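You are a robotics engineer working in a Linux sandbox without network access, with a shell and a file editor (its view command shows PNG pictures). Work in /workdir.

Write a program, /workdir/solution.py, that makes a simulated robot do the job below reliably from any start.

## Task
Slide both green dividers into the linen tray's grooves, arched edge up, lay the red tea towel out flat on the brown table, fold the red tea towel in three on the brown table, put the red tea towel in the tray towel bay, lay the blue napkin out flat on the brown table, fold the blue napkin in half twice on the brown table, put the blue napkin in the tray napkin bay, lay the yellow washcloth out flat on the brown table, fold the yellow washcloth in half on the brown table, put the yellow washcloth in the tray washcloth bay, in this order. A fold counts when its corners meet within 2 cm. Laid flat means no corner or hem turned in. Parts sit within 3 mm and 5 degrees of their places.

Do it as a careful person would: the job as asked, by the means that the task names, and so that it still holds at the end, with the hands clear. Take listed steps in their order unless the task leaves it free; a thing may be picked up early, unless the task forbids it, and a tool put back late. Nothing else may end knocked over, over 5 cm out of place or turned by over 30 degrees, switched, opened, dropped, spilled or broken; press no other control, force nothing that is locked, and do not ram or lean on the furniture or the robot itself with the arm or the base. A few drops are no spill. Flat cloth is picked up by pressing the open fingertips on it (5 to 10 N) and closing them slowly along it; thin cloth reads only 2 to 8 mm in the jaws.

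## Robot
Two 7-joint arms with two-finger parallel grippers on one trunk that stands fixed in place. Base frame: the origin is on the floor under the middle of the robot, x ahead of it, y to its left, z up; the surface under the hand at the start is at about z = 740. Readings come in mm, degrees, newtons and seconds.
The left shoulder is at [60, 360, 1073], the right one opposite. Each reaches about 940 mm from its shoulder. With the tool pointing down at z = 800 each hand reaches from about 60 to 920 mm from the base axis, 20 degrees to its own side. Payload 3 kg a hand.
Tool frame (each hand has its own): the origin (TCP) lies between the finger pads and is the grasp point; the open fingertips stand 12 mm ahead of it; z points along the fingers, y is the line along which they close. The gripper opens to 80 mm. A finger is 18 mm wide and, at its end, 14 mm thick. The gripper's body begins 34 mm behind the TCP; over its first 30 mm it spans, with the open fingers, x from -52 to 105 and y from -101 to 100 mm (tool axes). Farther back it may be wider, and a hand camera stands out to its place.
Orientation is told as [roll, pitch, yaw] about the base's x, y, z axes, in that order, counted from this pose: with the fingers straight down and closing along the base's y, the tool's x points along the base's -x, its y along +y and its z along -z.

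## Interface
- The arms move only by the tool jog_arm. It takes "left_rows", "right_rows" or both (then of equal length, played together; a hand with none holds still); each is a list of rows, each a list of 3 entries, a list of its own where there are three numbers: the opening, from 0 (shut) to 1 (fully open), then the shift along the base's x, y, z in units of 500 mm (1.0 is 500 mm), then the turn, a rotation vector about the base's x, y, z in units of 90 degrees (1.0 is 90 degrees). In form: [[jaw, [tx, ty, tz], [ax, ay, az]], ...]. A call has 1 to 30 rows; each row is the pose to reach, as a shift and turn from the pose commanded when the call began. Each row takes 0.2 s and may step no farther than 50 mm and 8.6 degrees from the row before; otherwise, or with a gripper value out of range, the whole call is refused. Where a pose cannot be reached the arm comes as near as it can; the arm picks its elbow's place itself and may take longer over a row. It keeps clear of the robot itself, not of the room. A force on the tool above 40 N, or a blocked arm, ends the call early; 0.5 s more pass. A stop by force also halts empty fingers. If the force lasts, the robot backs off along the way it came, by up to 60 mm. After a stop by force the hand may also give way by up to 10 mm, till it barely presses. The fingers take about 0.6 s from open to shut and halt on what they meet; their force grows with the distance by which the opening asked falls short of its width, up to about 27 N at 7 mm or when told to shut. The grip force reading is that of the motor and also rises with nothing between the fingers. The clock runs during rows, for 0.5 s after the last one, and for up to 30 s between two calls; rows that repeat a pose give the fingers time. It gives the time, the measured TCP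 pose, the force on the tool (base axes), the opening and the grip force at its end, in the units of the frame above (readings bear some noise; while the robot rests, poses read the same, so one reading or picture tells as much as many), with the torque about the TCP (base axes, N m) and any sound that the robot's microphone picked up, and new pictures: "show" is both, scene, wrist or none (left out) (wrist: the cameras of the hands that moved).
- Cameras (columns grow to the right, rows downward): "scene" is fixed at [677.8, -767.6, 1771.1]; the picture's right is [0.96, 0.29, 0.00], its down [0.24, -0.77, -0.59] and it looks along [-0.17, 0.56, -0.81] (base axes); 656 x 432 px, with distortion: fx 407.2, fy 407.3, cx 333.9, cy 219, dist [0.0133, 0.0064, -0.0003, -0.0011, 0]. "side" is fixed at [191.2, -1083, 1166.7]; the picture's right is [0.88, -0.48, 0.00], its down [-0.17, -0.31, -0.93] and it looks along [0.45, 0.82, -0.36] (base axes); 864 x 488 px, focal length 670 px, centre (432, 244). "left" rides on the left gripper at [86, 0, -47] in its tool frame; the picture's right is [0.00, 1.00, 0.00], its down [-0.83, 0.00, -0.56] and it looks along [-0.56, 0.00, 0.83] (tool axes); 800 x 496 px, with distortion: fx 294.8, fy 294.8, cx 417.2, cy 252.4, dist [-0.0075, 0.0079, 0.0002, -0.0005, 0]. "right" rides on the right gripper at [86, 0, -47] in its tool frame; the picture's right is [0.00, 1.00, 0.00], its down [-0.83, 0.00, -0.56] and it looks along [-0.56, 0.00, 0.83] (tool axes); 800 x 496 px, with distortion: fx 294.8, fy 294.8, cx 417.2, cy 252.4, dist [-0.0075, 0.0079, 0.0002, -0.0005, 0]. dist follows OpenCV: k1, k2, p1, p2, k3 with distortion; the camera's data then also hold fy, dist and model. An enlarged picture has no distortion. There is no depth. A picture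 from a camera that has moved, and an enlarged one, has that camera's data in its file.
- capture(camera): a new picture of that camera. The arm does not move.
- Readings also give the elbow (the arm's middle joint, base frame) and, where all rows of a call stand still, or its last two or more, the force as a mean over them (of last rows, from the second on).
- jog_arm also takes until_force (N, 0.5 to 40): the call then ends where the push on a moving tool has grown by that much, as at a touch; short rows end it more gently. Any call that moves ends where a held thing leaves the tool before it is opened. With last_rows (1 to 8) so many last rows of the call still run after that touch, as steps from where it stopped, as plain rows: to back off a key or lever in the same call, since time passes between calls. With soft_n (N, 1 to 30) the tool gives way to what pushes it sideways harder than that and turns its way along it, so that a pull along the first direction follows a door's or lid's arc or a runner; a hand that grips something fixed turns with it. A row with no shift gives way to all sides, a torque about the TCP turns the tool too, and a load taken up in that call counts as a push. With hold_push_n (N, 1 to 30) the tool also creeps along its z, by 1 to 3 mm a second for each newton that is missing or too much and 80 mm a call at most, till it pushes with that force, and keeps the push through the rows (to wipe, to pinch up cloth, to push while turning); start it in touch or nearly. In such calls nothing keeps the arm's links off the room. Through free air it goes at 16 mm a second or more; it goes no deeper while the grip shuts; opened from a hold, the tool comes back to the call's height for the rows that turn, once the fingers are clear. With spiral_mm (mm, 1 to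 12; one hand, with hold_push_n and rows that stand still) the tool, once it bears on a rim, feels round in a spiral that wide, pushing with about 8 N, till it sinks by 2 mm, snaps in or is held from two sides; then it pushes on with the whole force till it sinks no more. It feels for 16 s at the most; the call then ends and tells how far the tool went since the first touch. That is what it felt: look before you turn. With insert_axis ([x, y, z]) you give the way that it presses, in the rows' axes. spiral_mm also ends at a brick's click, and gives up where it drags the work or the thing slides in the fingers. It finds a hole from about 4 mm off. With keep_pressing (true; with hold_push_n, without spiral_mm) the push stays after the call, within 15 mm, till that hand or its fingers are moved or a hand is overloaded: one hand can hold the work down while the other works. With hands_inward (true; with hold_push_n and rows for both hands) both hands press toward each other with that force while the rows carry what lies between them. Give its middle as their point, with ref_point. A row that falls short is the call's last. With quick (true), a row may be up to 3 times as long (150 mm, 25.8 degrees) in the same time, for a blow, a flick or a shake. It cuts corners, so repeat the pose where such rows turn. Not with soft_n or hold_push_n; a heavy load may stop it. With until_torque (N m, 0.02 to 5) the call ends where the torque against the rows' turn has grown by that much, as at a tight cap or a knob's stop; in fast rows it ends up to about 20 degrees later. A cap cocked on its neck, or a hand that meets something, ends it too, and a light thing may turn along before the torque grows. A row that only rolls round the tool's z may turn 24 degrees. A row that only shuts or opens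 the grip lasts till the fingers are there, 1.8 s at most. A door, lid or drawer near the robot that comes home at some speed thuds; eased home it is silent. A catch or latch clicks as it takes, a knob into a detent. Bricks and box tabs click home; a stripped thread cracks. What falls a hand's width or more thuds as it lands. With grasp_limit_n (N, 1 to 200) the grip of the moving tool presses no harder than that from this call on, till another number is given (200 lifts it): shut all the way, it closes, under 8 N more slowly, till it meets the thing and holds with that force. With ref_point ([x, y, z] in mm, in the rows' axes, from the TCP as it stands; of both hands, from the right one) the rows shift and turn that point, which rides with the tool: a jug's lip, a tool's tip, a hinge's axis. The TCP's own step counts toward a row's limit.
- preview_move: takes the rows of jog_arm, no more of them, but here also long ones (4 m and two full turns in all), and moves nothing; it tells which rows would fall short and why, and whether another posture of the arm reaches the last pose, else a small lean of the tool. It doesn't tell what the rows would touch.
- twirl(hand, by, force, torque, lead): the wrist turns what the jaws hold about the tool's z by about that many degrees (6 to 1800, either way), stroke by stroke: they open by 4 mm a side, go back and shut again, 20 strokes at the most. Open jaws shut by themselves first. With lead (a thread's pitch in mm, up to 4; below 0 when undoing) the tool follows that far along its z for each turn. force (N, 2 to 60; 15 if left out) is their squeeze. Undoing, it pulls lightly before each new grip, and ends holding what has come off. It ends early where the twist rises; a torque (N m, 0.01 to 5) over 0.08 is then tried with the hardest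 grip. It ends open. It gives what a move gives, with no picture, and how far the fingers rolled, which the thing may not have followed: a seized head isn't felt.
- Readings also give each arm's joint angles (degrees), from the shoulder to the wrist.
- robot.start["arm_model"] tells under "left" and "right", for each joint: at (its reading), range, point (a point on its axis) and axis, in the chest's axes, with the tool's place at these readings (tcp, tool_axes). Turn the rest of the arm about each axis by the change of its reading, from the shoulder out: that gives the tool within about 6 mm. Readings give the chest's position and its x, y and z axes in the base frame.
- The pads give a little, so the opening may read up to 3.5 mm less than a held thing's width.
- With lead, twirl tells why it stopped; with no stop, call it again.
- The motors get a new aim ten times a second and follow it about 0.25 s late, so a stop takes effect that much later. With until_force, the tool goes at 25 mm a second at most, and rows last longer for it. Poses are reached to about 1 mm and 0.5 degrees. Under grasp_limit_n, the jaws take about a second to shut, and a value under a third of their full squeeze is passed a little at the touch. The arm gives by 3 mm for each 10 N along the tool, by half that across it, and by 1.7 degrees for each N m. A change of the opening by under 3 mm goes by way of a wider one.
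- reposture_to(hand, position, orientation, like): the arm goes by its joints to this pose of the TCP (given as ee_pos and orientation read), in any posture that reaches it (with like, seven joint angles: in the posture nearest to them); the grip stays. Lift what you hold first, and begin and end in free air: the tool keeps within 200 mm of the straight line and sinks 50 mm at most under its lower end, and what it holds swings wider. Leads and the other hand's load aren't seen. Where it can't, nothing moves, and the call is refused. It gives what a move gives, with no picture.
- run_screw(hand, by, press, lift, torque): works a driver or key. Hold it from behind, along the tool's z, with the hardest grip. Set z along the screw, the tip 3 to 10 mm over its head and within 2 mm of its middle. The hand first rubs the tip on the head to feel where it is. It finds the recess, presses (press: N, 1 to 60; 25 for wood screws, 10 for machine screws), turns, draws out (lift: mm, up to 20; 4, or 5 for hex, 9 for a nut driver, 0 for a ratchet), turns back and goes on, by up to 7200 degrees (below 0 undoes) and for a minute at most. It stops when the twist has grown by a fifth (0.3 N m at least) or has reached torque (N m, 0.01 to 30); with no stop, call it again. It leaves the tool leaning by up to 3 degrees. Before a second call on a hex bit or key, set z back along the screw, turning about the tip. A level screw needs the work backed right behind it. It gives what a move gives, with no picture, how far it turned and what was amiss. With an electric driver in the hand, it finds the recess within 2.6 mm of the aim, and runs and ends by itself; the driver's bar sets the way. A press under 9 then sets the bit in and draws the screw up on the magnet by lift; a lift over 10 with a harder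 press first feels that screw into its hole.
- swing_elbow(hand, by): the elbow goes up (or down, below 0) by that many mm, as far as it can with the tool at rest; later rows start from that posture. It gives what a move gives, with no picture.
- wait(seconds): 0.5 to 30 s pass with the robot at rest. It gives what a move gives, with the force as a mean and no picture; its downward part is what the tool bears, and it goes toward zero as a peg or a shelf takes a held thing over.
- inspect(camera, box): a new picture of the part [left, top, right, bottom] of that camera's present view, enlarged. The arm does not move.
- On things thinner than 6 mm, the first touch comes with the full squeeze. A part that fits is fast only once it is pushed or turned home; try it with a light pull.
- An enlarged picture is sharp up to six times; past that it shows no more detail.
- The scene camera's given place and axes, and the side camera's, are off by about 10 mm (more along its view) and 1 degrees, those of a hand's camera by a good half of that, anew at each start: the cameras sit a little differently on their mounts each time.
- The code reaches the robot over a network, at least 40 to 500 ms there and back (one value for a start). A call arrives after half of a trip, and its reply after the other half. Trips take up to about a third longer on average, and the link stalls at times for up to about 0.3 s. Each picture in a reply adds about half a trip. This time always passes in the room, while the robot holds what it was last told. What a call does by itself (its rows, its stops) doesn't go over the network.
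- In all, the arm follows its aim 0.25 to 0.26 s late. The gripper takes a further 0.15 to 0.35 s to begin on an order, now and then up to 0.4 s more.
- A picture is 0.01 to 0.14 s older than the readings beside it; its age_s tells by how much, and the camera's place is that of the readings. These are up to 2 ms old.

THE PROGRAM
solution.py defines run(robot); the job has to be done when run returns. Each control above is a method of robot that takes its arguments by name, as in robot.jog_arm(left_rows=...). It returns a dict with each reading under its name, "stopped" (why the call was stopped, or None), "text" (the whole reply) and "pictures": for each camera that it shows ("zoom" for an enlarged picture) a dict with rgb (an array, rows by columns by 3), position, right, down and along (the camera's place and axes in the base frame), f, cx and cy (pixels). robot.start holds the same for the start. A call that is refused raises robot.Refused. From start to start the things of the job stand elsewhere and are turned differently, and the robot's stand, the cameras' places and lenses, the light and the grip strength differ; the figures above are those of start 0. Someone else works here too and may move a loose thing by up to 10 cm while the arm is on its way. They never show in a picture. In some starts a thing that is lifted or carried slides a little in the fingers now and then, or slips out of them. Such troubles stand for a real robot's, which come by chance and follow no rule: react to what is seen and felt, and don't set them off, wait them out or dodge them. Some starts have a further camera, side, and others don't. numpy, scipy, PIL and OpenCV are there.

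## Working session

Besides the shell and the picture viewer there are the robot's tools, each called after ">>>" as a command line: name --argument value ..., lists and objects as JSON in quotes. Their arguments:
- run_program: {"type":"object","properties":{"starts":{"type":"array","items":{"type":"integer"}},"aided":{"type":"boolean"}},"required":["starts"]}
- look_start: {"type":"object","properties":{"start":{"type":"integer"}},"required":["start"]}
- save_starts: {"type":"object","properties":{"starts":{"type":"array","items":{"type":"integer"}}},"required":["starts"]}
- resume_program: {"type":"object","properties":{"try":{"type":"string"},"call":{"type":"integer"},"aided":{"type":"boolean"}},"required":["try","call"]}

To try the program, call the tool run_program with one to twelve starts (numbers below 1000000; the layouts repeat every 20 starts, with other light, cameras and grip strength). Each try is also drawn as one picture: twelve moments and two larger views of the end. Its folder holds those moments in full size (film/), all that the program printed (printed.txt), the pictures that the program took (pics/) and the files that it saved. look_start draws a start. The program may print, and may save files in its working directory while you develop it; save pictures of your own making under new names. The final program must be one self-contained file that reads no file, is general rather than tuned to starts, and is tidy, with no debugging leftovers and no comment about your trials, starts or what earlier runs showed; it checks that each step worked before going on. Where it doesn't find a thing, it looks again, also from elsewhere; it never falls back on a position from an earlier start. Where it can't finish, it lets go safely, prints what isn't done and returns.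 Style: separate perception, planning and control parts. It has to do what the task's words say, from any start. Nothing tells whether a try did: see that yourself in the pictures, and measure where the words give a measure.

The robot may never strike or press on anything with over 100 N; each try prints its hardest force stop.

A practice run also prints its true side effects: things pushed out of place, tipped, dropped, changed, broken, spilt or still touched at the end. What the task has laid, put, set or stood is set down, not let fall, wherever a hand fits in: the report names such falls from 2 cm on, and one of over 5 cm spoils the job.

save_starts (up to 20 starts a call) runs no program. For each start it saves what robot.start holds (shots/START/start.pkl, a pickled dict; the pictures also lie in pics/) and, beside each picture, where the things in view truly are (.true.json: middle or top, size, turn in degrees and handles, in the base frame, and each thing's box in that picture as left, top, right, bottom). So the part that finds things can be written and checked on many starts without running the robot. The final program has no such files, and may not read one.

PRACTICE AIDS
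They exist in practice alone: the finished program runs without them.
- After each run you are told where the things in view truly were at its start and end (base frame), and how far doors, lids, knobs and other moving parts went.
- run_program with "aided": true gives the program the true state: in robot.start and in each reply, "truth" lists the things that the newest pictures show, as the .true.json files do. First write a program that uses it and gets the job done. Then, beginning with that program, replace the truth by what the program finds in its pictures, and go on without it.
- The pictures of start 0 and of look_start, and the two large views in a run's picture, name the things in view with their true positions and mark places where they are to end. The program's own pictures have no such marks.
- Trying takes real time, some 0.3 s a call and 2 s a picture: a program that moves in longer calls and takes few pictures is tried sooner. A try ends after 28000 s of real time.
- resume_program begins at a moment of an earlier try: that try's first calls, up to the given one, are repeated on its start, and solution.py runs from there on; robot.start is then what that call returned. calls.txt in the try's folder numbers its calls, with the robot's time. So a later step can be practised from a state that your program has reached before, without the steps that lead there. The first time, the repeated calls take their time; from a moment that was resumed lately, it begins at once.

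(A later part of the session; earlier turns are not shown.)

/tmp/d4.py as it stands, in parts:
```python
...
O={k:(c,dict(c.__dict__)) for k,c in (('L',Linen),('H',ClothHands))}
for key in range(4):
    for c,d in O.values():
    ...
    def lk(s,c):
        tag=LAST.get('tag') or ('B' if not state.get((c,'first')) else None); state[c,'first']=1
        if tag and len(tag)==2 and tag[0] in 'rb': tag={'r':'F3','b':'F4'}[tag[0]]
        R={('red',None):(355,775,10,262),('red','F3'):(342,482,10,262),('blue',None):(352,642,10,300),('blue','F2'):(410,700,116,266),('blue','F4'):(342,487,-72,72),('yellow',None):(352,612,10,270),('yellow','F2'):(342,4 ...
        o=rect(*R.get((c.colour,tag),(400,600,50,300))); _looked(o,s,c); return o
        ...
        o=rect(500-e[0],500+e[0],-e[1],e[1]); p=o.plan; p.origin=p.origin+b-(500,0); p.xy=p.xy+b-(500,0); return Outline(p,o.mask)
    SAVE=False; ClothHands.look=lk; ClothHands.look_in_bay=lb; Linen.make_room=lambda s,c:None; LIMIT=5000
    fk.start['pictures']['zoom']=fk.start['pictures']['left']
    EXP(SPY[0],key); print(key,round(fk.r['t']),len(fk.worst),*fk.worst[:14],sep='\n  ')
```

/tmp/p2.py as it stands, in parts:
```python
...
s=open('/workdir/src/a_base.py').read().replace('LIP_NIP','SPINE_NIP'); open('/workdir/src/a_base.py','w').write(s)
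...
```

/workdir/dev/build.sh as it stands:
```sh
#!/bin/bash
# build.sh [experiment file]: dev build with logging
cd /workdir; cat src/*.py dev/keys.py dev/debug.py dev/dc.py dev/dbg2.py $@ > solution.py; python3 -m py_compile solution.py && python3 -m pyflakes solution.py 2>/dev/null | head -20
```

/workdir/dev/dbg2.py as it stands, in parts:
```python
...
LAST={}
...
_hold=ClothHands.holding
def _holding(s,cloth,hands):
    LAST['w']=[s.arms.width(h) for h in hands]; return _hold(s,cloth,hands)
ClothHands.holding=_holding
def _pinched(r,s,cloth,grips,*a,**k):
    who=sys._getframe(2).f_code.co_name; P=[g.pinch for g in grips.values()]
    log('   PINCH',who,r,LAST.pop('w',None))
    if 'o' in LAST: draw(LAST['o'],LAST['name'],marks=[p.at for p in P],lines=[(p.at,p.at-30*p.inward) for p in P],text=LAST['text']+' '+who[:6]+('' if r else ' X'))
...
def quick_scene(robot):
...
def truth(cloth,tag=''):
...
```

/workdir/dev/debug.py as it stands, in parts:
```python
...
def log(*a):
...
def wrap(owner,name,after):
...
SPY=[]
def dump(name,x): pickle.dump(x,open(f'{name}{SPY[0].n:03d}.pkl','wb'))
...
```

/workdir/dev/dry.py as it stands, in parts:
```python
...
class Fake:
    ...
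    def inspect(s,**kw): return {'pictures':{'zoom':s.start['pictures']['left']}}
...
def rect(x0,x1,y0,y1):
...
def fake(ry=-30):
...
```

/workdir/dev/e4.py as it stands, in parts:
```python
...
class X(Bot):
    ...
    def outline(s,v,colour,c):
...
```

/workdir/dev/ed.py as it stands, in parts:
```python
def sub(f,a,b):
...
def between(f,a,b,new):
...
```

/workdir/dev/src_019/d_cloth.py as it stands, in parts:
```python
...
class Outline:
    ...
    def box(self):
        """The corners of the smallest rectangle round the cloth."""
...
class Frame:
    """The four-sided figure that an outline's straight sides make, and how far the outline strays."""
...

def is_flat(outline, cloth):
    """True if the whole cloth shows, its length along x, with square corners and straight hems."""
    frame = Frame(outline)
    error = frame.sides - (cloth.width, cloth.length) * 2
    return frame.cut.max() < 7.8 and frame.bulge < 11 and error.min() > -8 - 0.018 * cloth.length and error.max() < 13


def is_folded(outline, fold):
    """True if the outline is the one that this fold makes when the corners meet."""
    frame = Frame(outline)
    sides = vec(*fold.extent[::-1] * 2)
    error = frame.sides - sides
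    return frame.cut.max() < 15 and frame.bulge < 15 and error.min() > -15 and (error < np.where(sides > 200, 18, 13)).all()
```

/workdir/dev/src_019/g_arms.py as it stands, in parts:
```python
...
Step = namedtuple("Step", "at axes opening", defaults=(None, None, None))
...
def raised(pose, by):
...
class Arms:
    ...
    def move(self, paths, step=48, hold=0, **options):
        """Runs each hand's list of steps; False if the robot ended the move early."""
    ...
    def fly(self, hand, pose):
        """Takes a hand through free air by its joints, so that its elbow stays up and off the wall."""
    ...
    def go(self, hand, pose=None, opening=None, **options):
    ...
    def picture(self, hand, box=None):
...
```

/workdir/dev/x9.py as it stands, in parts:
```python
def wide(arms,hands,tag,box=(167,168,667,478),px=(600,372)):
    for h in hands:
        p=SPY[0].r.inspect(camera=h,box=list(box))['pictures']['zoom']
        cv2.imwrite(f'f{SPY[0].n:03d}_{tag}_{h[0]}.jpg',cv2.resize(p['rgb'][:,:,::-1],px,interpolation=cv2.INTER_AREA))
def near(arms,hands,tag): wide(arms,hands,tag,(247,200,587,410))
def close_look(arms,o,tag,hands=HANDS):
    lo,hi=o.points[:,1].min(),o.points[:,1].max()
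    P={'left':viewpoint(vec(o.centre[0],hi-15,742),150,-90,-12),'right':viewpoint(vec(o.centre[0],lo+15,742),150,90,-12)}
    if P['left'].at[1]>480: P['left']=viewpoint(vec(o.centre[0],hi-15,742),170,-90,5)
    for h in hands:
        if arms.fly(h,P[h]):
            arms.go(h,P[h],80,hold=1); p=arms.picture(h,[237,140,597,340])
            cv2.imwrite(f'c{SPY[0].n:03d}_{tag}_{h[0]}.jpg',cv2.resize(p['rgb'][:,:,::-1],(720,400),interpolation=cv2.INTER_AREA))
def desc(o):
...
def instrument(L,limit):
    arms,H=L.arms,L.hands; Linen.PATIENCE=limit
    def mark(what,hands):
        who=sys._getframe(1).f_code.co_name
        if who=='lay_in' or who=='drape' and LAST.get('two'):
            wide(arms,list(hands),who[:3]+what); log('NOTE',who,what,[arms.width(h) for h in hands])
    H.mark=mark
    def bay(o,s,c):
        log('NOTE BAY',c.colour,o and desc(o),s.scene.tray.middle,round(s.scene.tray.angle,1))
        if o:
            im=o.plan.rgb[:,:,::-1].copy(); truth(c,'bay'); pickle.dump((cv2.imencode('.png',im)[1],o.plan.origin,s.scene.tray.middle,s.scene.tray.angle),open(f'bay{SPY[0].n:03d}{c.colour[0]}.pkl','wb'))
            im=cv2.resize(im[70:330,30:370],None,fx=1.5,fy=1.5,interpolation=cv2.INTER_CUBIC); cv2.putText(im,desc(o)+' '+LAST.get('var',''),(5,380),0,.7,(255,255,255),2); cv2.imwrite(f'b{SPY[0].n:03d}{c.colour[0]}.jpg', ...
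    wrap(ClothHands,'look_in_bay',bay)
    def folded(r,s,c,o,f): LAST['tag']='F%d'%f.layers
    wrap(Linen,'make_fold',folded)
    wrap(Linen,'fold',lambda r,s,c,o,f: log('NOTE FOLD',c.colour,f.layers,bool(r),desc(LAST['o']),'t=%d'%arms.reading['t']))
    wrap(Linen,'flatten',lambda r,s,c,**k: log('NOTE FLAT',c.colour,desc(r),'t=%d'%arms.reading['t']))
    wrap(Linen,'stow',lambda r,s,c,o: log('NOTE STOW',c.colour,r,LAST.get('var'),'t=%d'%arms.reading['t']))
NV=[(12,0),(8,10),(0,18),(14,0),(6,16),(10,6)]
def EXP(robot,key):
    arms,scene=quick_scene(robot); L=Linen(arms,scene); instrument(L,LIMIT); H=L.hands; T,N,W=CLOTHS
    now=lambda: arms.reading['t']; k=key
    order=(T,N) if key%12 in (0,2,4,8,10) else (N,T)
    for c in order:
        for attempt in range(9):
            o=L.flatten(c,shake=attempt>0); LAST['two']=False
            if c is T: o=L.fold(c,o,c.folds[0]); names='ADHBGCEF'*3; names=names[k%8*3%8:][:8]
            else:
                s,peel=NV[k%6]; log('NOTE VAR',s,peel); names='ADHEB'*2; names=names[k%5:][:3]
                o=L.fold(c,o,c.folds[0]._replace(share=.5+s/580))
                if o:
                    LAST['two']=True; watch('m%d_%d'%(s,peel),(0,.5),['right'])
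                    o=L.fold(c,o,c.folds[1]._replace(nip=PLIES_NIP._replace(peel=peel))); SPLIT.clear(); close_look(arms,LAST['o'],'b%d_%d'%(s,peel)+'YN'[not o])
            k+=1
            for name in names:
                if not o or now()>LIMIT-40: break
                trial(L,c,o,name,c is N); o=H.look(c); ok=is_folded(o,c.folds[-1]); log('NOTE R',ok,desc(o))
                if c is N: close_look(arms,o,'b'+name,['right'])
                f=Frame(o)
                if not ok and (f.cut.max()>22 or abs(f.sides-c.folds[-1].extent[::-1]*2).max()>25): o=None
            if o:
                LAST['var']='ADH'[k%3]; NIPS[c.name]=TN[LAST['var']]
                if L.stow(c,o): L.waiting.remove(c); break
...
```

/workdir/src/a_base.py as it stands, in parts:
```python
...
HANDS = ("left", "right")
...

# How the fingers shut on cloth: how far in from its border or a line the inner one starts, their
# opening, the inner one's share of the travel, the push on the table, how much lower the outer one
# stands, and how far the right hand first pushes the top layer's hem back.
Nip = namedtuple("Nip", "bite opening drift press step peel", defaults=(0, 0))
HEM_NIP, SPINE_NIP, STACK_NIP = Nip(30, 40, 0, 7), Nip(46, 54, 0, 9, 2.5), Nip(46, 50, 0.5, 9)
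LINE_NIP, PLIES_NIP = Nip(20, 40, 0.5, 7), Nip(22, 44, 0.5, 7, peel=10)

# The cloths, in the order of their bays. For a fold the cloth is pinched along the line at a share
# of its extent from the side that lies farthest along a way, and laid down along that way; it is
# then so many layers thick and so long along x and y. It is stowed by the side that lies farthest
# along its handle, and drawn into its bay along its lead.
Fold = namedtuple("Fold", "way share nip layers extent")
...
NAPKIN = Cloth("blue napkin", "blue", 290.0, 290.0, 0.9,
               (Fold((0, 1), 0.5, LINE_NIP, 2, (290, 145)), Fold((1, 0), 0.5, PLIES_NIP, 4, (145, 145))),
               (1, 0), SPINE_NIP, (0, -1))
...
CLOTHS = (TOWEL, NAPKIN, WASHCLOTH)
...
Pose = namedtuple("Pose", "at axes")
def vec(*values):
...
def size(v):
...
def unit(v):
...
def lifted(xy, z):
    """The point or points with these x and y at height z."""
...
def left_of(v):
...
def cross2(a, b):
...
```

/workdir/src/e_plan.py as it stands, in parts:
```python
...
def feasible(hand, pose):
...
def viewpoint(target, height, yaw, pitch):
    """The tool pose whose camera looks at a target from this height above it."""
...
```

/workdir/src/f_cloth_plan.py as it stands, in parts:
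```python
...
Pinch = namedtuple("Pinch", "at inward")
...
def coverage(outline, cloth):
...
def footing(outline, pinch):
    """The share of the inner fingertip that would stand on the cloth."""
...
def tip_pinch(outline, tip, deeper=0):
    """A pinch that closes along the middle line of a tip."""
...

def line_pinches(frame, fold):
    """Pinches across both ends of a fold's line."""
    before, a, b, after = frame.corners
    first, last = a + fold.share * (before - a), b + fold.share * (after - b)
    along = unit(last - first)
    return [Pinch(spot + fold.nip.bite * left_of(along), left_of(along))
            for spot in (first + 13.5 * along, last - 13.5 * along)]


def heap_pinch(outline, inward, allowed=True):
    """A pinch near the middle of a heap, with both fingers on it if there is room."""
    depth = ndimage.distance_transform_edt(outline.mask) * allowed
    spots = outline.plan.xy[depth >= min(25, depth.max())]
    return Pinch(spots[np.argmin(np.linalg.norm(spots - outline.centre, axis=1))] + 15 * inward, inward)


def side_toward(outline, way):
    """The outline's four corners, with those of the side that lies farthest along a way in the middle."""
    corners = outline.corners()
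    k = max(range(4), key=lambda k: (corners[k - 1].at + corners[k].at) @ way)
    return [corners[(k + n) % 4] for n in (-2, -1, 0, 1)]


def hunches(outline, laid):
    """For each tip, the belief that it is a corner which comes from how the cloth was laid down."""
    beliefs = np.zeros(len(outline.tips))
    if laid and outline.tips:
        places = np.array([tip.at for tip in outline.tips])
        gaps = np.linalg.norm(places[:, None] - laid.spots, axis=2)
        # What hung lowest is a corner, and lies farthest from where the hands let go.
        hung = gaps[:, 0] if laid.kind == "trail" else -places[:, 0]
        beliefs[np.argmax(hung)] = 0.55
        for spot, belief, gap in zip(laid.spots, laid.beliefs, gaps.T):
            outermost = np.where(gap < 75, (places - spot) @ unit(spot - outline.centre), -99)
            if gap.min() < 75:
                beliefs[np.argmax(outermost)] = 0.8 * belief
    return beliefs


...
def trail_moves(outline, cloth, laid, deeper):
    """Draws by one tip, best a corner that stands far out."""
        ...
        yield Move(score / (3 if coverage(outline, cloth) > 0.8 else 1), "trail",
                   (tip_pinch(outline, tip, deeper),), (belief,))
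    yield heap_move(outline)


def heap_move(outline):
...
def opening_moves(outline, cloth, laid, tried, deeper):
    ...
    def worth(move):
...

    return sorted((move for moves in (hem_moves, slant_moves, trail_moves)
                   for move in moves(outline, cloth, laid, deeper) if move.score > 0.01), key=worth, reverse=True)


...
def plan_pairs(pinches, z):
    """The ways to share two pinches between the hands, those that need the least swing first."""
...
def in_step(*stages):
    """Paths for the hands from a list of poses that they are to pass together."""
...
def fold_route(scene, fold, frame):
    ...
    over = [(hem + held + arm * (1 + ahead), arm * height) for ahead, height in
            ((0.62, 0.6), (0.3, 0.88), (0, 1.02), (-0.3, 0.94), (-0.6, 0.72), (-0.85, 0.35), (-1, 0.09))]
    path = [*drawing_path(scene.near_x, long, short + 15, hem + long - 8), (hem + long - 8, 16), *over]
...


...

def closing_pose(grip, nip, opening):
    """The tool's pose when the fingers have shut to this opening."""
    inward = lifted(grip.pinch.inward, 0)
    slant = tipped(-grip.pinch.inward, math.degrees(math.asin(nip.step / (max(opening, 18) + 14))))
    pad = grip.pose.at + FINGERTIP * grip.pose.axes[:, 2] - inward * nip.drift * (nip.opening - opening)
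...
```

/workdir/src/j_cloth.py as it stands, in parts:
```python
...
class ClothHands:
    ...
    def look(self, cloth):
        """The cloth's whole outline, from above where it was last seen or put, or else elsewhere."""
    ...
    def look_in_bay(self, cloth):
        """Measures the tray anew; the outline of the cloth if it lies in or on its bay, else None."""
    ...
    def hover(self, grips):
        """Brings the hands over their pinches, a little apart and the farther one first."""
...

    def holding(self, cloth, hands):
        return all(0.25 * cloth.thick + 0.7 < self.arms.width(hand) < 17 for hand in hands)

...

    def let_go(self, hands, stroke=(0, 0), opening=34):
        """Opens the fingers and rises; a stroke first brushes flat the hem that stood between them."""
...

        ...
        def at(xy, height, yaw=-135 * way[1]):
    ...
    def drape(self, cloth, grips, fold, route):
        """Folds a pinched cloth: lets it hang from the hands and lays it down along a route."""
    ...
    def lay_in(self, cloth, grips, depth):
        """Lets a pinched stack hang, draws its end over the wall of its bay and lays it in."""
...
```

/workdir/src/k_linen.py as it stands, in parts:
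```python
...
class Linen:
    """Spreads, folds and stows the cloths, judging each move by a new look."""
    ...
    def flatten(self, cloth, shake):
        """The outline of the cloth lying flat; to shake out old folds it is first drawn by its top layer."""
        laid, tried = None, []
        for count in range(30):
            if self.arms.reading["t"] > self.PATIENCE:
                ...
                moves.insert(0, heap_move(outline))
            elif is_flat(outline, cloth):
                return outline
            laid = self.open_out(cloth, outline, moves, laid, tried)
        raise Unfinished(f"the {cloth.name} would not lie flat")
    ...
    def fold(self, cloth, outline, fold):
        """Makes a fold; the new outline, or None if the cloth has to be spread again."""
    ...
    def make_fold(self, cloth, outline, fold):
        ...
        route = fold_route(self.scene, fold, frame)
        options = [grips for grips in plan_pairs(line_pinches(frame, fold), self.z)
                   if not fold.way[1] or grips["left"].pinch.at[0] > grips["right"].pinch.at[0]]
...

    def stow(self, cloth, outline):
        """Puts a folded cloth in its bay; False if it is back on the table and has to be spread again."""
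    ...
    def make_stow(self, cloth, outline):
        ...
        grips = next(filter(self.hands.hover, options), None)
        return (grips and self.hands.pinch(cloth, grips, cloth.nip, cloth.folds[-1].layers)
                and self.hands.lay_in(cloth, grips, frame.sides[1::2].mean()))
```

View /workdir/v/a.png

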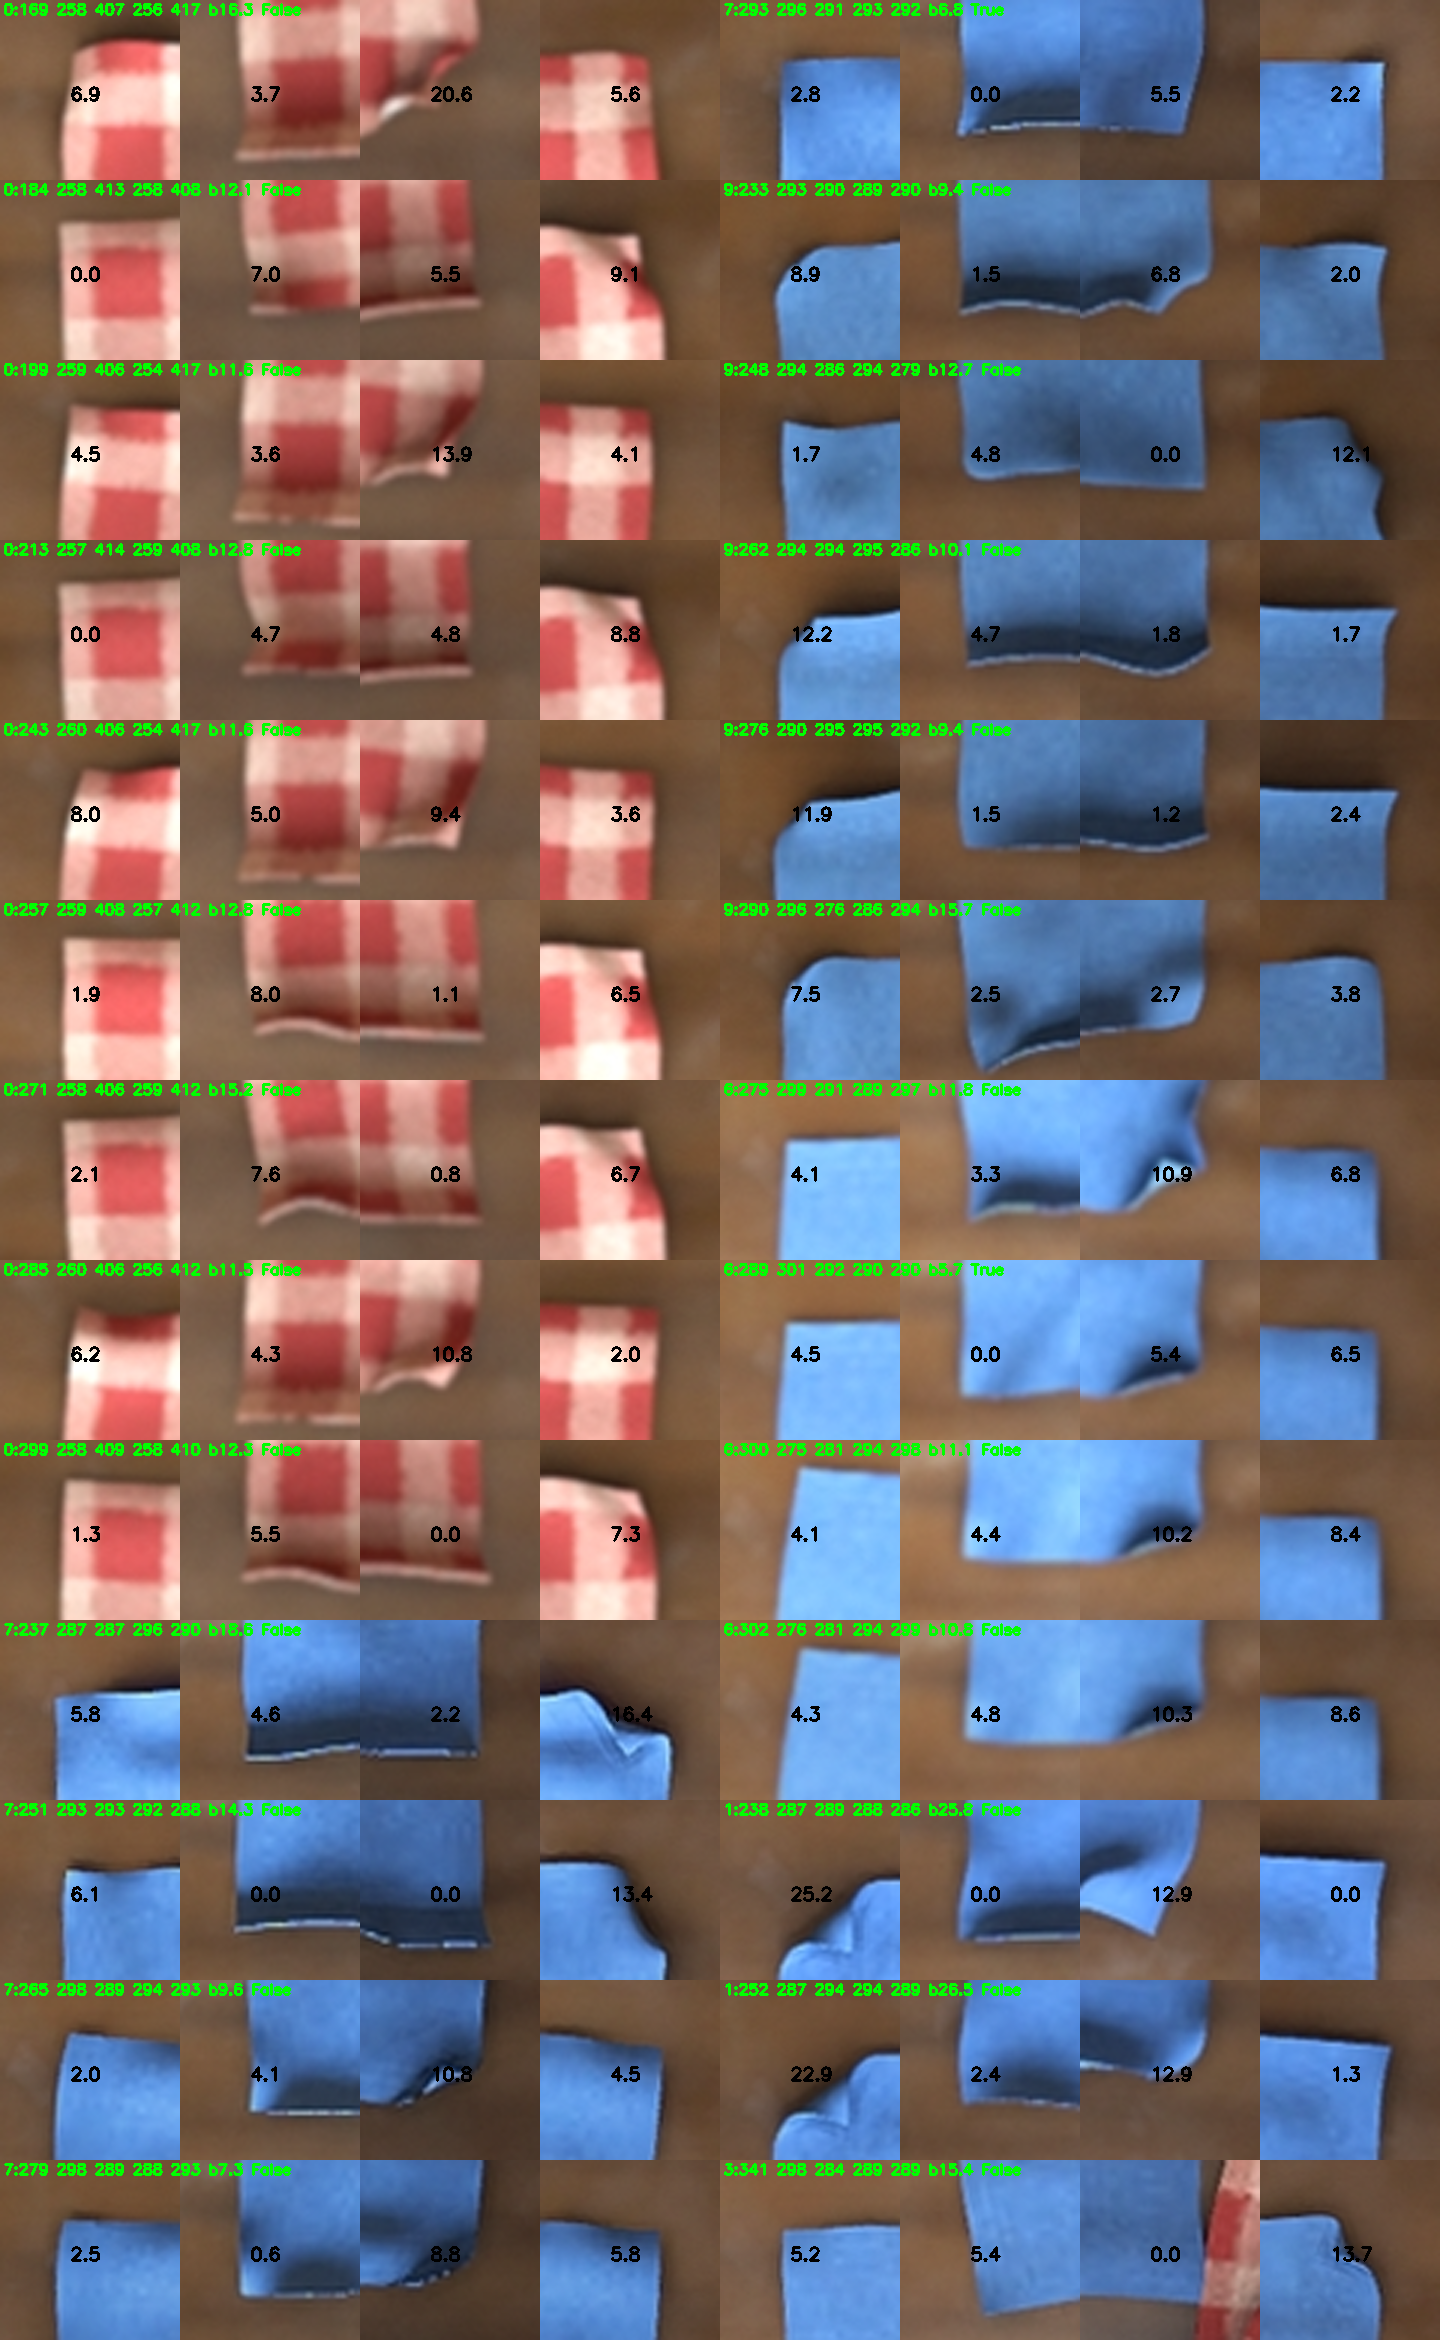

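```bash
cd /workdir; cp -r src dev/src_022; PYTHONPATH=dev python3 - <<'E'
from ed import *
between('src/a_base.py','# How the fingers shut on cloth','# The cloths, in the order','''# How the fingers shut on cloth: how far in from its border or a line the inner one starts, their
# opening, the inner one's share of the travel, the push on the table and how much lower the outer
# one stands. Layers gather together only while they slide on the table: so far the hand goes
# sideways for each millimetre that it shuts, and at least so wide a grip on all of them reads.
Nip = namedtuple("Nip", "bite opening drift press step slide least", defaults=(0, 0, 0))
HEM_NIP, LINE_NIP = Nip(30, 40, 0, 7), Nip(20, 40, 0.5, 7)
PLIES_NIP = Nip(22, 44, 0.5, 7, 0, 1.75, 2.65)
SPINE_NIP, STACK_NIP = Nip(46, 54, 0.5, 9, 2.5, 1.5, 2.5), Nip(46, 50, 0.5, 9)

''')
sub('src/a_base.py','Fold((1, 0), 0.5, PLIES_NIP','Fold((1, 0), 0.483, PLIES_NIP')
between('src/d_cloth.py','def is_flat','def is_folded','''def is_flat(outline, cloth, leeway=0.0):
    """True if the whole cloth shows, its length along x, with square corners and straight hems."""
    frame = Frame(outline)
    error = frame.sides - (cloth.width, cloth.length) * 2
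    return (frame.cut.max() < 7.8 + leeway and frame.bulge < 11 + 1.5 * leeway
            and error.min() > -8 - 0.018 * cloth.length - leeway / 2 and error.max() < 13)


''')
between('src/f_cloth_plan.py','def line_pinches','def heap_pinch','''def line_pinches(outline, frame, fold):
    """Pinches across both ends of a fold's line; the one that leads a slide stands on the spine there."""
    before, a, b, after = frame.corners
    first, last = a + fold.share * (before - a), b + fold.share * (after - b)
    along, offsets = unit(last - first), outline.points - first
    runs = offsets[abs(cross2(along, offsets)) < fold.nip.bite] @ along
    far = runs > size(last - first) / 2
    return [Pinch(first + run * along + fold.nip.bite * left_of(along), left_of(along))
            for run in (np.median(runs[~far]) + 13.5, np.median(runs[far]) - (10.5 if fold.nip.slide else 13.5))]


''')
between('src/f_cloth_plan.py','def side_toward','def hunches','')
sub('src/f_cloth_plan.py','''                   (tip_pinch(outline, tip, deeper),), (belief,))
    yield heap_move(outline)
''','''                   (tip_pinch(outline, tip, deeper),), (belief,))
''')
between('src/f_cloth_plan.py','    return sorted((move for moves in (hem_moves','\n\n# =====','''    moves = [move for kind in (hem_moves, slant_moves, trail_moves) for move in kind(outline, cloth, laid, deeper)
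             if move.score > 0.01 and all(footing(outline, pinch) > 0.6 for pinch in move.pinches)]
    return sorted([*moves, heap_move(outline)], key=worth, reverse=True)
''')
sub('src/f_cloth_plan.py','(-0.3, 0.94), (-0.6, 0.72), (-0.85, 0.35), (-1, 0.09))','(-0.33, 0.94), (-0.67, 0.72), (-0.95, 0.35), (-1.11, 0.09))')
sub('src/f_cloth_plan.py','def closing_pose(grip, nip, opening):','''def closing_steps(nip, width):
    """For each row of a pinch from this width on, the opening that the tool is placed for and the one asked."""
    if nip.slide:
        steps = np.linspace(width, -8, math.ceil(width / 4) + 3)[1:]
        return [(placed, placed if placed > 5 else 0) for placed in (*steps, -8)]
    widths = [*np.arange(width, 7, -max(5, width / 9)), 0]
    return [(after, asked) for before, after in zip(widths, widths[1:]) for asked in (before, after)] + [(0, 0)]


def slid(grips, nip, opening):
    """The grips as far along their ridge as they have slid when the fingers have shut to this opening."""
    ridge = left_of(unit(sum(grip.pinch.inward for grip in grips.values())))
    shift = math.copysign(nip.slide * (nip.opening - opening), ridge.sum()) * ridge
    return {hand: grip._replace(pinch=Pinch(grip.pinch.at + shift, grip.pinch.inward),
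                                pose=Pose(grip.pose.at + lifted(shift, 0), grip.pose.axes))
            for hand, grip in grips.items()}


def closing_pose(grip, nip, opening):''')
sub('src/f_cloth_plan.py','    inward = lifted(grip.pinch.inward, 0)\n    slant','    inward, opening = lifted(grip.pinch.inward, 0), max(opening, 3)\n    slant')
between('src/j_cloth.py','    def holding(','    def let_go(','''    def holding(self, cloth, hands, least):
        return all(max(0.25 * cloth.thick + 0.7, least) < self.arms.width(hand) < 17 for hand in hands)

    def pinch(self, cloth, grips, nip=HEM_NIP, layers=1):
        """Presses the fingertips down and shuts them slowly; the grips as they then stand, or None."""
        arms, width, heights = self.arms, nip.opening, dict.fromkeys(grips, layers * cloth.thick + 9)

        def stage(placed, asked, above=0.0):
            return {hand: Step(*raised(closing_pose(grip, nip, placed), heights[hand] + above), asked)
                    for hand, grip in slid(grips, nip, placed).items()}

        def press(steps):
            done = arms.move(in_step(*itertools.starmap(stage, steps)), hold_push_n=nip.press, insert_axis=[0, 0, -1])
            heights.update({hand: arms.aim[hand].at[2] - closing_pose(grip, nip, min(map(arms.width, grips))).at[2]
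                            for hand, grip in grips.items()})
            return done

        if not arms.move(in_step(stage(width, width, 41), stage(width, width)), step=36, hold=1):
            return self.let_go(grips)
        steps = [(width, width)] * (9 if nip.slide else 4)
        for _ in range(6):
            if press(steps + closing_steps(nip, width)):
                break
            steps, width = [], min(map(arms.width, grips))
        if self.holding(cloth, grips, nip.least * (self.misses < 2)):
            self.misses = 0
            return slid(grips, nip, closing_steps(nip, width)[-1][0])
        self.misses += 1
        if nip.drift:
            # Opening under pressure draws the ridge flat again.
            press([*closing_steps(nip, nip.opening)[::-1], *[(nip.opening, nip.opening)] * 3])
        return self.let_go(grips, opening=max(nip.opening, 34))

''')
sub('src/k_linen.py','''        laid, tried = None, []
''','''        laid, tried, leeway = None, [], 0
''')
sub('src/k_linen.py','''            elif is_flat(outline, cloth):
                return outline
''','''            elif is_flat(outline, cloth, leeway):
                return outline
            # Creases that outlast several spreads keep a corner or hem from lying quite straight.
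            leeway = min(leeway + 1.5 * (coverage(outline, cloth) > 0.95), 6)
''')
between('src/k_linen.py','        options = [grips for grips in plan_pairs(line_pinches','    def stow','''        options = [grips for grips in plan_pairs(line_pinches(outline, frame, fold), self.z)
                   if not fold.way[1] or grips["left"].pinch.at[0] > grips["right"].pinch.at[0]]
        grips = next(filter(self.hands.hover, options), None)
        grips = grips and self.hands.pinch(cloth, grips, fold.nip, fold.layers // 2)
        return grips and self.hands.drape(cloth, grips, fold, route)

''')
between('src/k_linen.py','        return (grips and self.hands.pinch(cloth, grips, cloth.nip',None,'''        grips = grips and self.hands.pinch(cloth, grips, cloth.nip, cloth.folds[-1].layers)
        return grips and self.hands.lay_in(cloth, grips, frame.sides[1::2].mean())
''')
sub('dev/dbg2.py','''def _holding(s,cloth,hands):
    LAST['w']=[s.arms.width(h) for h in hands]; return _hold(s,cloth,hands)''','''def _holding(s,cloth,hands,least):
    LAST['w']=[s.arms.width(h) for h in hands]; LAST.get('athold',lambda *a:0)(hands); return _hold(s,cloth,hands,least)''')
sub('dev/dbg2.py',"log('   PINCH',who,r,","log('   PINCH',who,bool(r),")
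E
grep -n "side_toward" src/*.py; grep -h "make_fold" runs/022_start5/log.txt | head -12 | cut -c1-330; grep -h "NOTE mid" runs/022_start5/log.txt | head
```

```text
[169] pinch<make_fold t=379.6  l:[625.3,156.3,763.5][-0.1,-0.1,177.9] F[-0.3  0.5 -0.5] w40.2 J[18,38,1,114,-2,28,-161] E[305,274,1273] r:[361.6,167.4,765.4][0.1,0.0,-2.1] F[0.5 0.1 0.7] w39.7 J[60,39,0,112,0,29,62] E[188,-134,1270]
[170] pinch<make_fold t=390.9 hold inse  l:[626.7,156.8,753.4][0.2,0.6,177.9] F[ 0.5 -1.4  5.6] w2.0 J[18,40,2,114,-2,26,-161] E[313,274,1263] r:[362.0,167.9,753.7][0.2,-0.1,-2.2] F[ 0.4 -0.9  7.4] w2.2 J[60,40,0,112,0,28,62] E[192,-130,1262]
   PINCH make_fold True [2.0, 2.2]
[186] pinch<make_fold t=429.1  l:[555.1,248.8,766.9][-0.1,-12.0,-90.7] F[-0.1 -0.1 -0.7] w43.5 J[-6,29,16,134,15,16,-96] E[285,359,1311] r:[555.1,126.0,764.3][-0.2,-11.9,89.2] F[ 0.5  0.3 -0.7] w44.4 J[41,48,4,97,13,27,-58] E[277,-165,1221]
[187] pinch<make_fold t=431.0 hold inse  l:[556.1,249.9,755.2][0.0,-11.9,-90.7] F[-0.7  1.   8.8] w43.5 J[-5,31,16,134,14,15,-96] E[292,359,1304] r:[555.7,126.3,755.6][-0.1,-12.5,89.7] F[ 0.4 -0.9  6.8] w44.4 J[40,49,4,96,13,26,-59] E[281,-165,1216]
[188] pinch<make_fold t=436.2 hold inse  l:[557.0,250.3,755.2][0.2,-11.7,-90.8] F[-0.8  0.9  7.5] w21.9 J[-5,31,16,134,14,15,-96] E[292,359,1304] r:[555.9,126.3,755.4][0.2,-11.9,88.9] F[-0.5 -0.4  6.3] w21.8 J[40,49,4,96,13,27,-57] E[280,-167,1216]
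[189] pinch<make_fold t=443.9 hold inse  l:[556.7,250.2,755.2][0.1,-12.1,-90.8] F[-0.5  0.3  6.9] w3.5 J[-6,31,16,134,14,15,-97] E[294,362,1303] r:[554.4,125.9,755.2][-0.3,-12.0,89.4] F[-0.9 -1.   7.8] w3.6 J[40,49,4,97,12,26,-58] E[279,-166,1217]
   PINCH make_fold True [3.5, 3.6]
[330] pinch<make_fold t=839.2  l:[620.7,154.3,762.0][-0.1,-0.3,-177.9] F[-0.7  0.1 -0.2] w40.0 J[20,38,0,114,1,28,-158] E[303,270,1273] r:[360.5,145.2,764.3][0.2,-0.1,2.1] F[-0.4 -0.6 -0.6] w40.3 J[58,36,1,117,-2,26,58] E[194,-145,1280]
[331] pinch<make_fold t=850.5 hold inse  l:[620.3,154.5,754.2][0.5,0.1,-177.9] F[-0.2  1.2  5.7] w1.7 J[20,39,0,115,0,26,-158] E[308,269,1268] r:[361.5,145.8,753.7][0.2,-0.3,2.1] F[ 0.9 -1.2  6.7] w1.6 J[58,38,1,116,-2,25,58] E[198,-138,1270]
   PINCH make_fold True [1.7, 1.6]
NOTE mid m10_6 [(43.5, np.float64(8.8), 0.08, np.float64(15.2)), (44.4, np.float64(6.8), -0.05, np.float64(15.6))]
NOTE mid m10_6 [(21.9, np.float64(7.5), 0.14, np.float64(15.2)), (21.8, np.float64(6.3), 0.02, np.float64(15.4))]
NOTE mid bA [(29.3, np.float64(8.9), 0.12, np.float64(13.8))]
NOTE mid bD [(29.5, np.float64(9.8), 0.07, np.float64(13.7))]
```

```bash
cd /workdir; cat > dev/x10.py <<'E'
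def wide(arms,hands,tag,box=(167,168,667,478),px=(600,372)):
    for h in hands:
        p=SPY[0].r.inspect(camera=h,box=list(box))['pictures']['zoom']
        cv2.imwrite(f'f{SPY[0].n:03d}_{tag}_{h[0]}.jpg',cv2.resize(p['rgb'][:,:,::-1],px,interpolation=cv2.INTER_AREA))
def near(arms,hands,tag): wide(arms,hands,tag,(247,200,587,410))
def peek(arms,h,pose,tag):
    if feasible(h,pose) and arms.fly(h,pose):
        arms.go(h,pose,80,hold=1); p=arms.picture(h,[237,140,597,340])
        cv2.imwrite(f'c{SPY[0].n:03d}_{tag}_{h[0]}.jpg',cv2.resize(p['rgb'][:,:,::-1],(720,400),interpolation=cv2.INTER_AREA))
        pickle.dump(({k:v for k,v in p.items() if k!='rgb'},p['rgb'].shape,arms.mount[h]),open(f'c{SPY[0].n:03d}_{tag}_{h[0]}.pkl','wb'))
    else: log('NOTE nopeek',tag,h)
def close_look(arms,o,tag,hands=HANDS):
    lo,hi=o.points[:,1].min(),o.points[:,1].max()
    P={'left':viewpoint(vec(o.centre[0],hi-15,742),150,-90,-12),'right':viewpoint(vec(o.centre[0],lo+15,742),150,90,-12)}
    if P['left'].at[1]>480: P['left']=viewpoint(vec(o.centre[0],hi-15,742),170,-90,5)
    for h in hands: peek(arms,h,P[h],tag)
def desc(o):
    f=Frame(o); b=o.box(); s=[b[1]-b[0],b[2]-b[1]]; s.sort(key=lambda v:-abs(unit(v)[0]))
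    return ' '.join('%d'%s for s in f.sides)+' c%d b%d'%(f.cut.max(),f.bulge)+' B%.0fx%.0f'%(size(s[0]),size(s[1]))
def instrument(L,limit):
    arms,H=L.arms,L.hands; Linen.PATIENCE=limit
    def mark(what,hands):
        who=sys._getframe(1).f_code.co_name
        if who=='lay_in' or who=='drape' and LAST.get('two'):
            wide(arms,list(hands),who[:3]+what); log('NOTE',who,what,[arms.width(h) for h in hands])
    H.mark=mark
    LAST['athold']=lambda hands: LAST.get('two') and near(arms,list(hands),'shut')
    def bay(o,s,c):
        log('NOTE BAY',c.colour,o and desc(o),s.scene.tray.middle,round(s.scene.tray.angle,1))
        if o:
            im=o.plan.rgb[:,:,::-1].copy(); truth(c,'bay'); pickle.dump((cv2.imencode('.png',im)[1],o.plan.origin,s.scene.tray.middle,s.scene.tray.angle),open(f'bay{SPY[0].n:03d}{c.colour[0]}.pkl','wb'))
            im=cv2.resize(im[70:330,30:370],None,fx=1.5,fy=1.5,interpolation=cv2.INTER_CUBIC); cv2.putText(im,desc(o)+' '+LAST.get('var',''),(5,380),0,.7,(255,255,255),2); cv2.imwrite(f'b{SPY[0].n:03d}{c.colour[0]}.jpg',im)
    wrap(ClothHands,'look_in_bay',bay)
    def folded(r,s,c,o,f): LAST['tag']='F%d'%f.layers
    wrap(Linen,'make_fold',folded)
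    wrap(Linen,'fold',lambda r,s,c,o,f: log('NOTE FOLD',c.colour,f.layers,bool(r),desc(LAST['o']),'t=%d'%arms.reading['t']))
    wrap(Linen,'flatten',lambda r,s,c,**k: log('NOTE FLAT',c.colour,desc(r),'t=%d'%arms.reading['t']))
def is_folded(o,fold):
    f=Frame(o); return f.cut.max()<22 and abs(f.sides-fold.extent[::-1]*2).max()<25
A_NIP=Nip(46,54,0,9,2.5,0,2.5)
VAR=dict(S=dict(nip=SPINE_NIP),A=dict(nip=A_NIP),Q=dict(nip=SPINE_NIP,handle=(0,1),lead=(0,1)),P=dict(nip=A_NIP,handle=(0,1),lead=(0,1)),
         T=dict(nip=SPINE_NIP._replace(drift=.25)))
SET={}
for _f in ('nip','handle','lead'):
    setattr(Cloth,_f,property(lambda c,f=_f,g=getattr(Cloth,_f): SET.get(c.name,{}).get(f) or g.__get__(c)))
LIMIT=1080
def EXP(robot,key):
    arms,scene=quick_scene(robot); L=Linen(arms,scene); instrument(L,LIMIT); H=L.hands; T,N,W=CLOTHS; k=key%12
    for c in (T,N) if k in (2,8,10) else (N,T):
        var=LAST['var']=('SAQSPSAQSPAQ' if c is N else 'SASTSAATSSAT')[k]; SET[c.name]=VAR[var]; log('NOTE VAR',var)
        for attempt in range(9):
            LAST['two']=False; o=L.fold(c,L.flatten(c,shake=attempt>0),c.folds[0]); LAST['two']=True
            if o and c is N:
                slide={3:1.1,7:1.1,4:2.3,9:2.3}.get(k,1.75); log('NOTE slide',slide)
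                o=L.fold(c,o,c.folds[1]._replace(nip=PLIES_NIP._replace(slide=slide)))
            if LAST['o'].area<0.42*c.length*c.width: close_look(arms,LAST['o'],c.colour[0]+'F',HANDS if c is T else ['right'])
            if not o: continue
            H.look_in_bay(c)
            for _ in range(3):
                L.make_stow(c,o); got=H.look_in_bay(c)
                if got: break
                o=H.look(c); log('NOTE again',desc(o))
                if not is_folded(o,c.folds[-1]): break
            if got:
                lo,hi=got.points[:,1].min(),got.points[:,1].max(); x=got.centre[0]
                for y,yaw in ((hi-15,-90),(lo+15,90)):
                    peek(arms,'right',viewpoint(vec(x,y,752),175,yaw,-5 if c is N else 12),c.colour[0]+var+'%d'%(yaw>0))
                L.waiting.remove(c); log('NOTE STOW',c.colour,var,'t=%d'%arms.reading['t']); break
E
dev/build.sh dev/x10.py; sed -e 's/range(4)/(0,1,2,3,4)/' -e "s/tag=LAST.get('tag')/tag=LAST.get('tag')/" /tmp/d4.py > /tmp/d5.py; cd /tmp; time python3 d5.py; grep -a "NOTE\|PINCH" /tmp/log.txt | head -40
```

```text
0
  231
  0
1
  228
  0
2
  232
  0
3
  230
  0
4
  231
  0
NOTE VAR S
   PINCH spread True [3, 3]
NOTE FLAT blue 288 288 288 288 c0 b0 B288x288 t=26
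   PINCH make_fold True [3, 3]
NOTE FOLD blue 2 True 148 288 148 288 c0 b0 B288x148 t=50
NOTE slide 1.75
   PINCH make_fold True [3, 3]
NOTE drape hang [3, 3]
NOTE drape laid [3, 3]
NOTE FOLD blue 4 True 142 143 142 143 c0 b0 B143x142 t=78
NOTE BAY blue None [ 625. -480.] 0
   PINCH make_stow True [3]
NOTE lay_in hang [3]
NOTE lay_in down [3]
NOTE BAY blue 144 144 144 144 c0 b0 B144x144 [ 625. -480.] 0
NOTE STOW blue S t=119
NOTE VAR S
   PINCH spread True [3, 3]
NOTE FLAT red 250 418 250 418 c0 b0 B418x250 t=146
   PINCH make_fold True [3, 3]
NOTE FOLD red 3 True 250 138 250 138 c0 b0 B138x250 t=180
NOTE BAY red None [ 625. -480.] 0
   PINCH make_stow True [3, 3]
NOTE lay_in hang [3, 3]
NOTE lay_in down [3, 3]
NOTE BAY red 250 138 250 138 c0 b0 B138x250 [ 625. -480.] 0
NOTE STOW red S t=230
NOTE VAR A
   PINCH spread True [3, 3]
NOTE FLAT blue 288 288 288 288 c0 b0 B288x288 t=26
   PINCH make_fold True [3, 3]
NOTE FOLD blue 2 True 148 288 148 288 c0 b0 B288x148 t=50
NOTE slide 1.75
   PINCH make_fold True [3, 3]
NOTE drape hang [3, 3]
NOTE drape laid [3, 3]
NOTE FOLD blue 4 True 142 143 142 143 c0 b0 B143x142 t=78
NOTE BAY blue None [ 625. -480.] 0
   PINCH make_stow True [3]
NOTE lay_in hang [3]
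real	0m43.920s
user	0m42.662s
sys	0m1.924s
```

```bash
cd /tmp; cat > d6.py <<'E'
exec(open('/workdir/dev/dry.py').read())
fk,L=fake(); o=rect(410,700,116,266); fold=NAPKIN.folds[1]; fr=Frame(o,fold.way); P=line_pinches(o,fr,fold); print(P)
g=plan_pairs(P,740)[0]; L.hands.hover(g)
_j=fk.jog_arm
def j(**kw):
    print({k:v for k,v in kw.items() if 'rows' not in k}); print(' '.join('%d:%.0f,%.0f,%.0f'%(r[0]*80,*(500*vec(*r[1]))) for r in kw['right_rows'])); r=_j(**kw)
    if FAIL and r['right_gripper_width']==3: r['right_gripper_width']=2
    return r
fk.jog_arm=j
for FAIL in (0,1):
    r=L.hands.pinch(NAPKIN,g,fold.nip,2); print(r and [x.pinch for x in r.values()])
E
python3 d6.py
```

```text
[Pinch(at=array([537.9, 130.5]), inward=array([-1.,  0.])), Pinch(at=array([537.9, 254.5]), inward=array([-1.,  0.]))]
{}
44:7,15,-26 44:15,30,-52 44:22,45,-78 44:22,45,-99 44:22,45,-119 44:22,45,-119
{'hold_push_n': 7, 'insert_axis': [0, 0, -1]}
44:0,0,0 44:0,0,0 44:0,0,0 44:0,0,0 44:0,0,0 44:0,0,0 44:0,0,0 44:0,0,0 44:0,0,0 40:0,7,0 36:0,14,0 32:0,21,0 28:0,28,0 24:0,35,0 20:0,42,0 16:0,49,0 12:0,56,0 8:0,63,0 0:0,70,0 0:0,77,0 0:0,84,0 0:0,91,0 0:0,91,0
[Pinch(at=array([537.9, 345.5]), inward=array([-1.,  0.])), Pinch(at=array([537.9, 221.5]), inward=array([-1.,  0.]))]
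{}
44:0,-30,14 44:0,-61,27 44:0,-91,41 44:0,-91,20 44:0,-91,0 44:0,-91,0
{'hold_push_n': 7, 'insert_axis': [0, 0, -1]}
44:0,0,0 44:0,0,0 44:0,0,0 44:0,0,0 44:0,0,0 44:0,0,0 44:0,0,0 44:0,0,0 44:0,0,0 40:0,7,0 36:0,14,0 32:0,21,0 28:0,28,0 24:0,35,0 20:0,42,0 16:0,49,0 12:0,56,0 8:0,63,0 0:0,70,0 0:0,77,0 0:0,84,0 0:0,91,0 0:0,91,0
{'hold_push_n': 7, 'insert_axis': [0, 0, -1]}
0:0,0,0 0:0,0,0 0:0,-7,0 0:0,-14,0 0:0,-21,0 8:0,-28,0 12:0,-35,0 16:0,-42,0 20:0,-49,0 24:0,-56,0 28:0,-63,0 32:0,-70,0 36:0,-77,0 40:0,-84,0 44:0,-91,0 44:0,-91,0 44:0,-91,0
{}
44:0,0,0
{}
44:0,0,0 44:0,0,12 44:0,0,25
{}
44:0,0,33 44:0,0,67 44:0,0,100
None
```

```bash
cd /workdir; cat > solution.py <<'E'
def run(robot):
    robot.wait(seconds=8)
E
```

```text
(no output)
```

>>> run_program --starts '[0]' --aided true

```text
start 0: the program ran to its end; ended at 9 s after 1 calls; force stops 0; side effects: none; picture: runs/023_start0/film.png
truly, at the start (base frame, mm): tray divider middle [779.0, -143.0, 771.0], turned 1.0 degrees; tray divider middle [827.0, -142.0, 771.0], turned 1.0 degrees; red tea towel middle [449.0, 341.0, 761.0]; brown table top [655.0, -60.0, 740.0], turned 90.0 degrees; tray towel bay top [434.0, -480.0, 748.0], turned 90.0 degrees; blue napkin middle [675.0, 374.0, 756.0]; tray napkin bay top [625.0, -480.0, 748.0], turned 90.0 degrees; yellow washcloth middle [716.0, 123.0, 758.0]; tray washcloth bay top [817.0, -480.0, 748.0], turned 90.0 degrees; slotted rest middle [803.0, -142.0, 750.0], turned -89.0 degrees; linen tray middle [625.0, -480.0, 762.0], turned 0.0 degrees
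truly, at the end (base frame, mm): tray divider middle [779.0, -143.0, 771.0], turned 1.0 degrees; tray divider middle [827.0, -142.0, 771.0], turned 1.0 degrees; red tea towel middle [449.0, 341.0, 761.0]; brown table top [655.0, -60.0, 740.0], turned 90.0 degrees; tray towel bay top [434.0, -480.0, 748.0], turned 90.0 degrees; blue napkin middle [675.0, 374.0, 756.0]; tray napkin bay top [625.0, -480.0, 748.0], turned 90.0 degrees; yellow washcloth middle [716.0, 123.0, 758.0]; tray washcloth bay top [817.0, -480.0, 748.0], turned 90.0 degrees; slotted rest middle [803.0, -142.0, 750.0], turned -89.0 degrees; linen tray middle [625.0, -480.0, 762.0], turned 0.0 degrees
```

>>> run_program --starts '[1]' --aided true

```text
start 1: the program ran to its end; ended at 9 s after 1 calls; force stops 0; side effects: none; picture: runs/024_start1/film.png
truly, at the start (base frame, mm): tray divider middle [652.0, -155.0, 771.0], turned 9.0 degrees; tray divider middle [699.0, -147.0, 771.0], turned 9.0 degrees; red tea towel middle [449.0, 341.0, 761.0]; brown table top [655.0, -60.0, 740.0], turned 90.0 degrees; tray towel bay top [434.0, -480.0, 748.0], turned 90.0 degrees; blue napkin middle [675.0, 374.0, 756.0]; tray napkin bay top [625.0, -480.0, 748.0], turned 90.0 degrees; yellow washcloth middle [716.0, 123.0, 758.0]; tray washcloth bay top [817.0, -480.0, 748.0], turned 90.0 degrees; slotted rest middle [675.0, -151.0, 750.0], turned -81.0 degrees; linen tray middle [625.0, -480.0, 762.0], turned 0.0 degrees
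truly, at the end (base frame, mm): tray divider middle [652.0, -155.0, 771.0], turned 9.0 degrees; tray divider middle [699.0, -147.0, 771.0], turned 9.0 degrees; red tea towel middle [449.0, 341.0, 761.0]; brown table top [655.0, -60.0, 740.0], turned 90.0 degrees; tray towel bay top [434.0, -480.0, 748.0], turned 90.0 degrees; blue napkin middle [675.0, 374.0, 756.0]; tray napkin bay top [625.0, -480.0, 748.0], turned 90.0 degrees; yellow washcloth middle [716.0, 123.0, 758.0]; tray washcloth bay top [817.0, -480.0, 748.0], turned 90.0 degrees; slotted rest middle [675.0, -151.0, 750.0], turned -81.0 degrees; linen tray middle [625.0, -480.0, 762.0], turned 0.0 degrees
```

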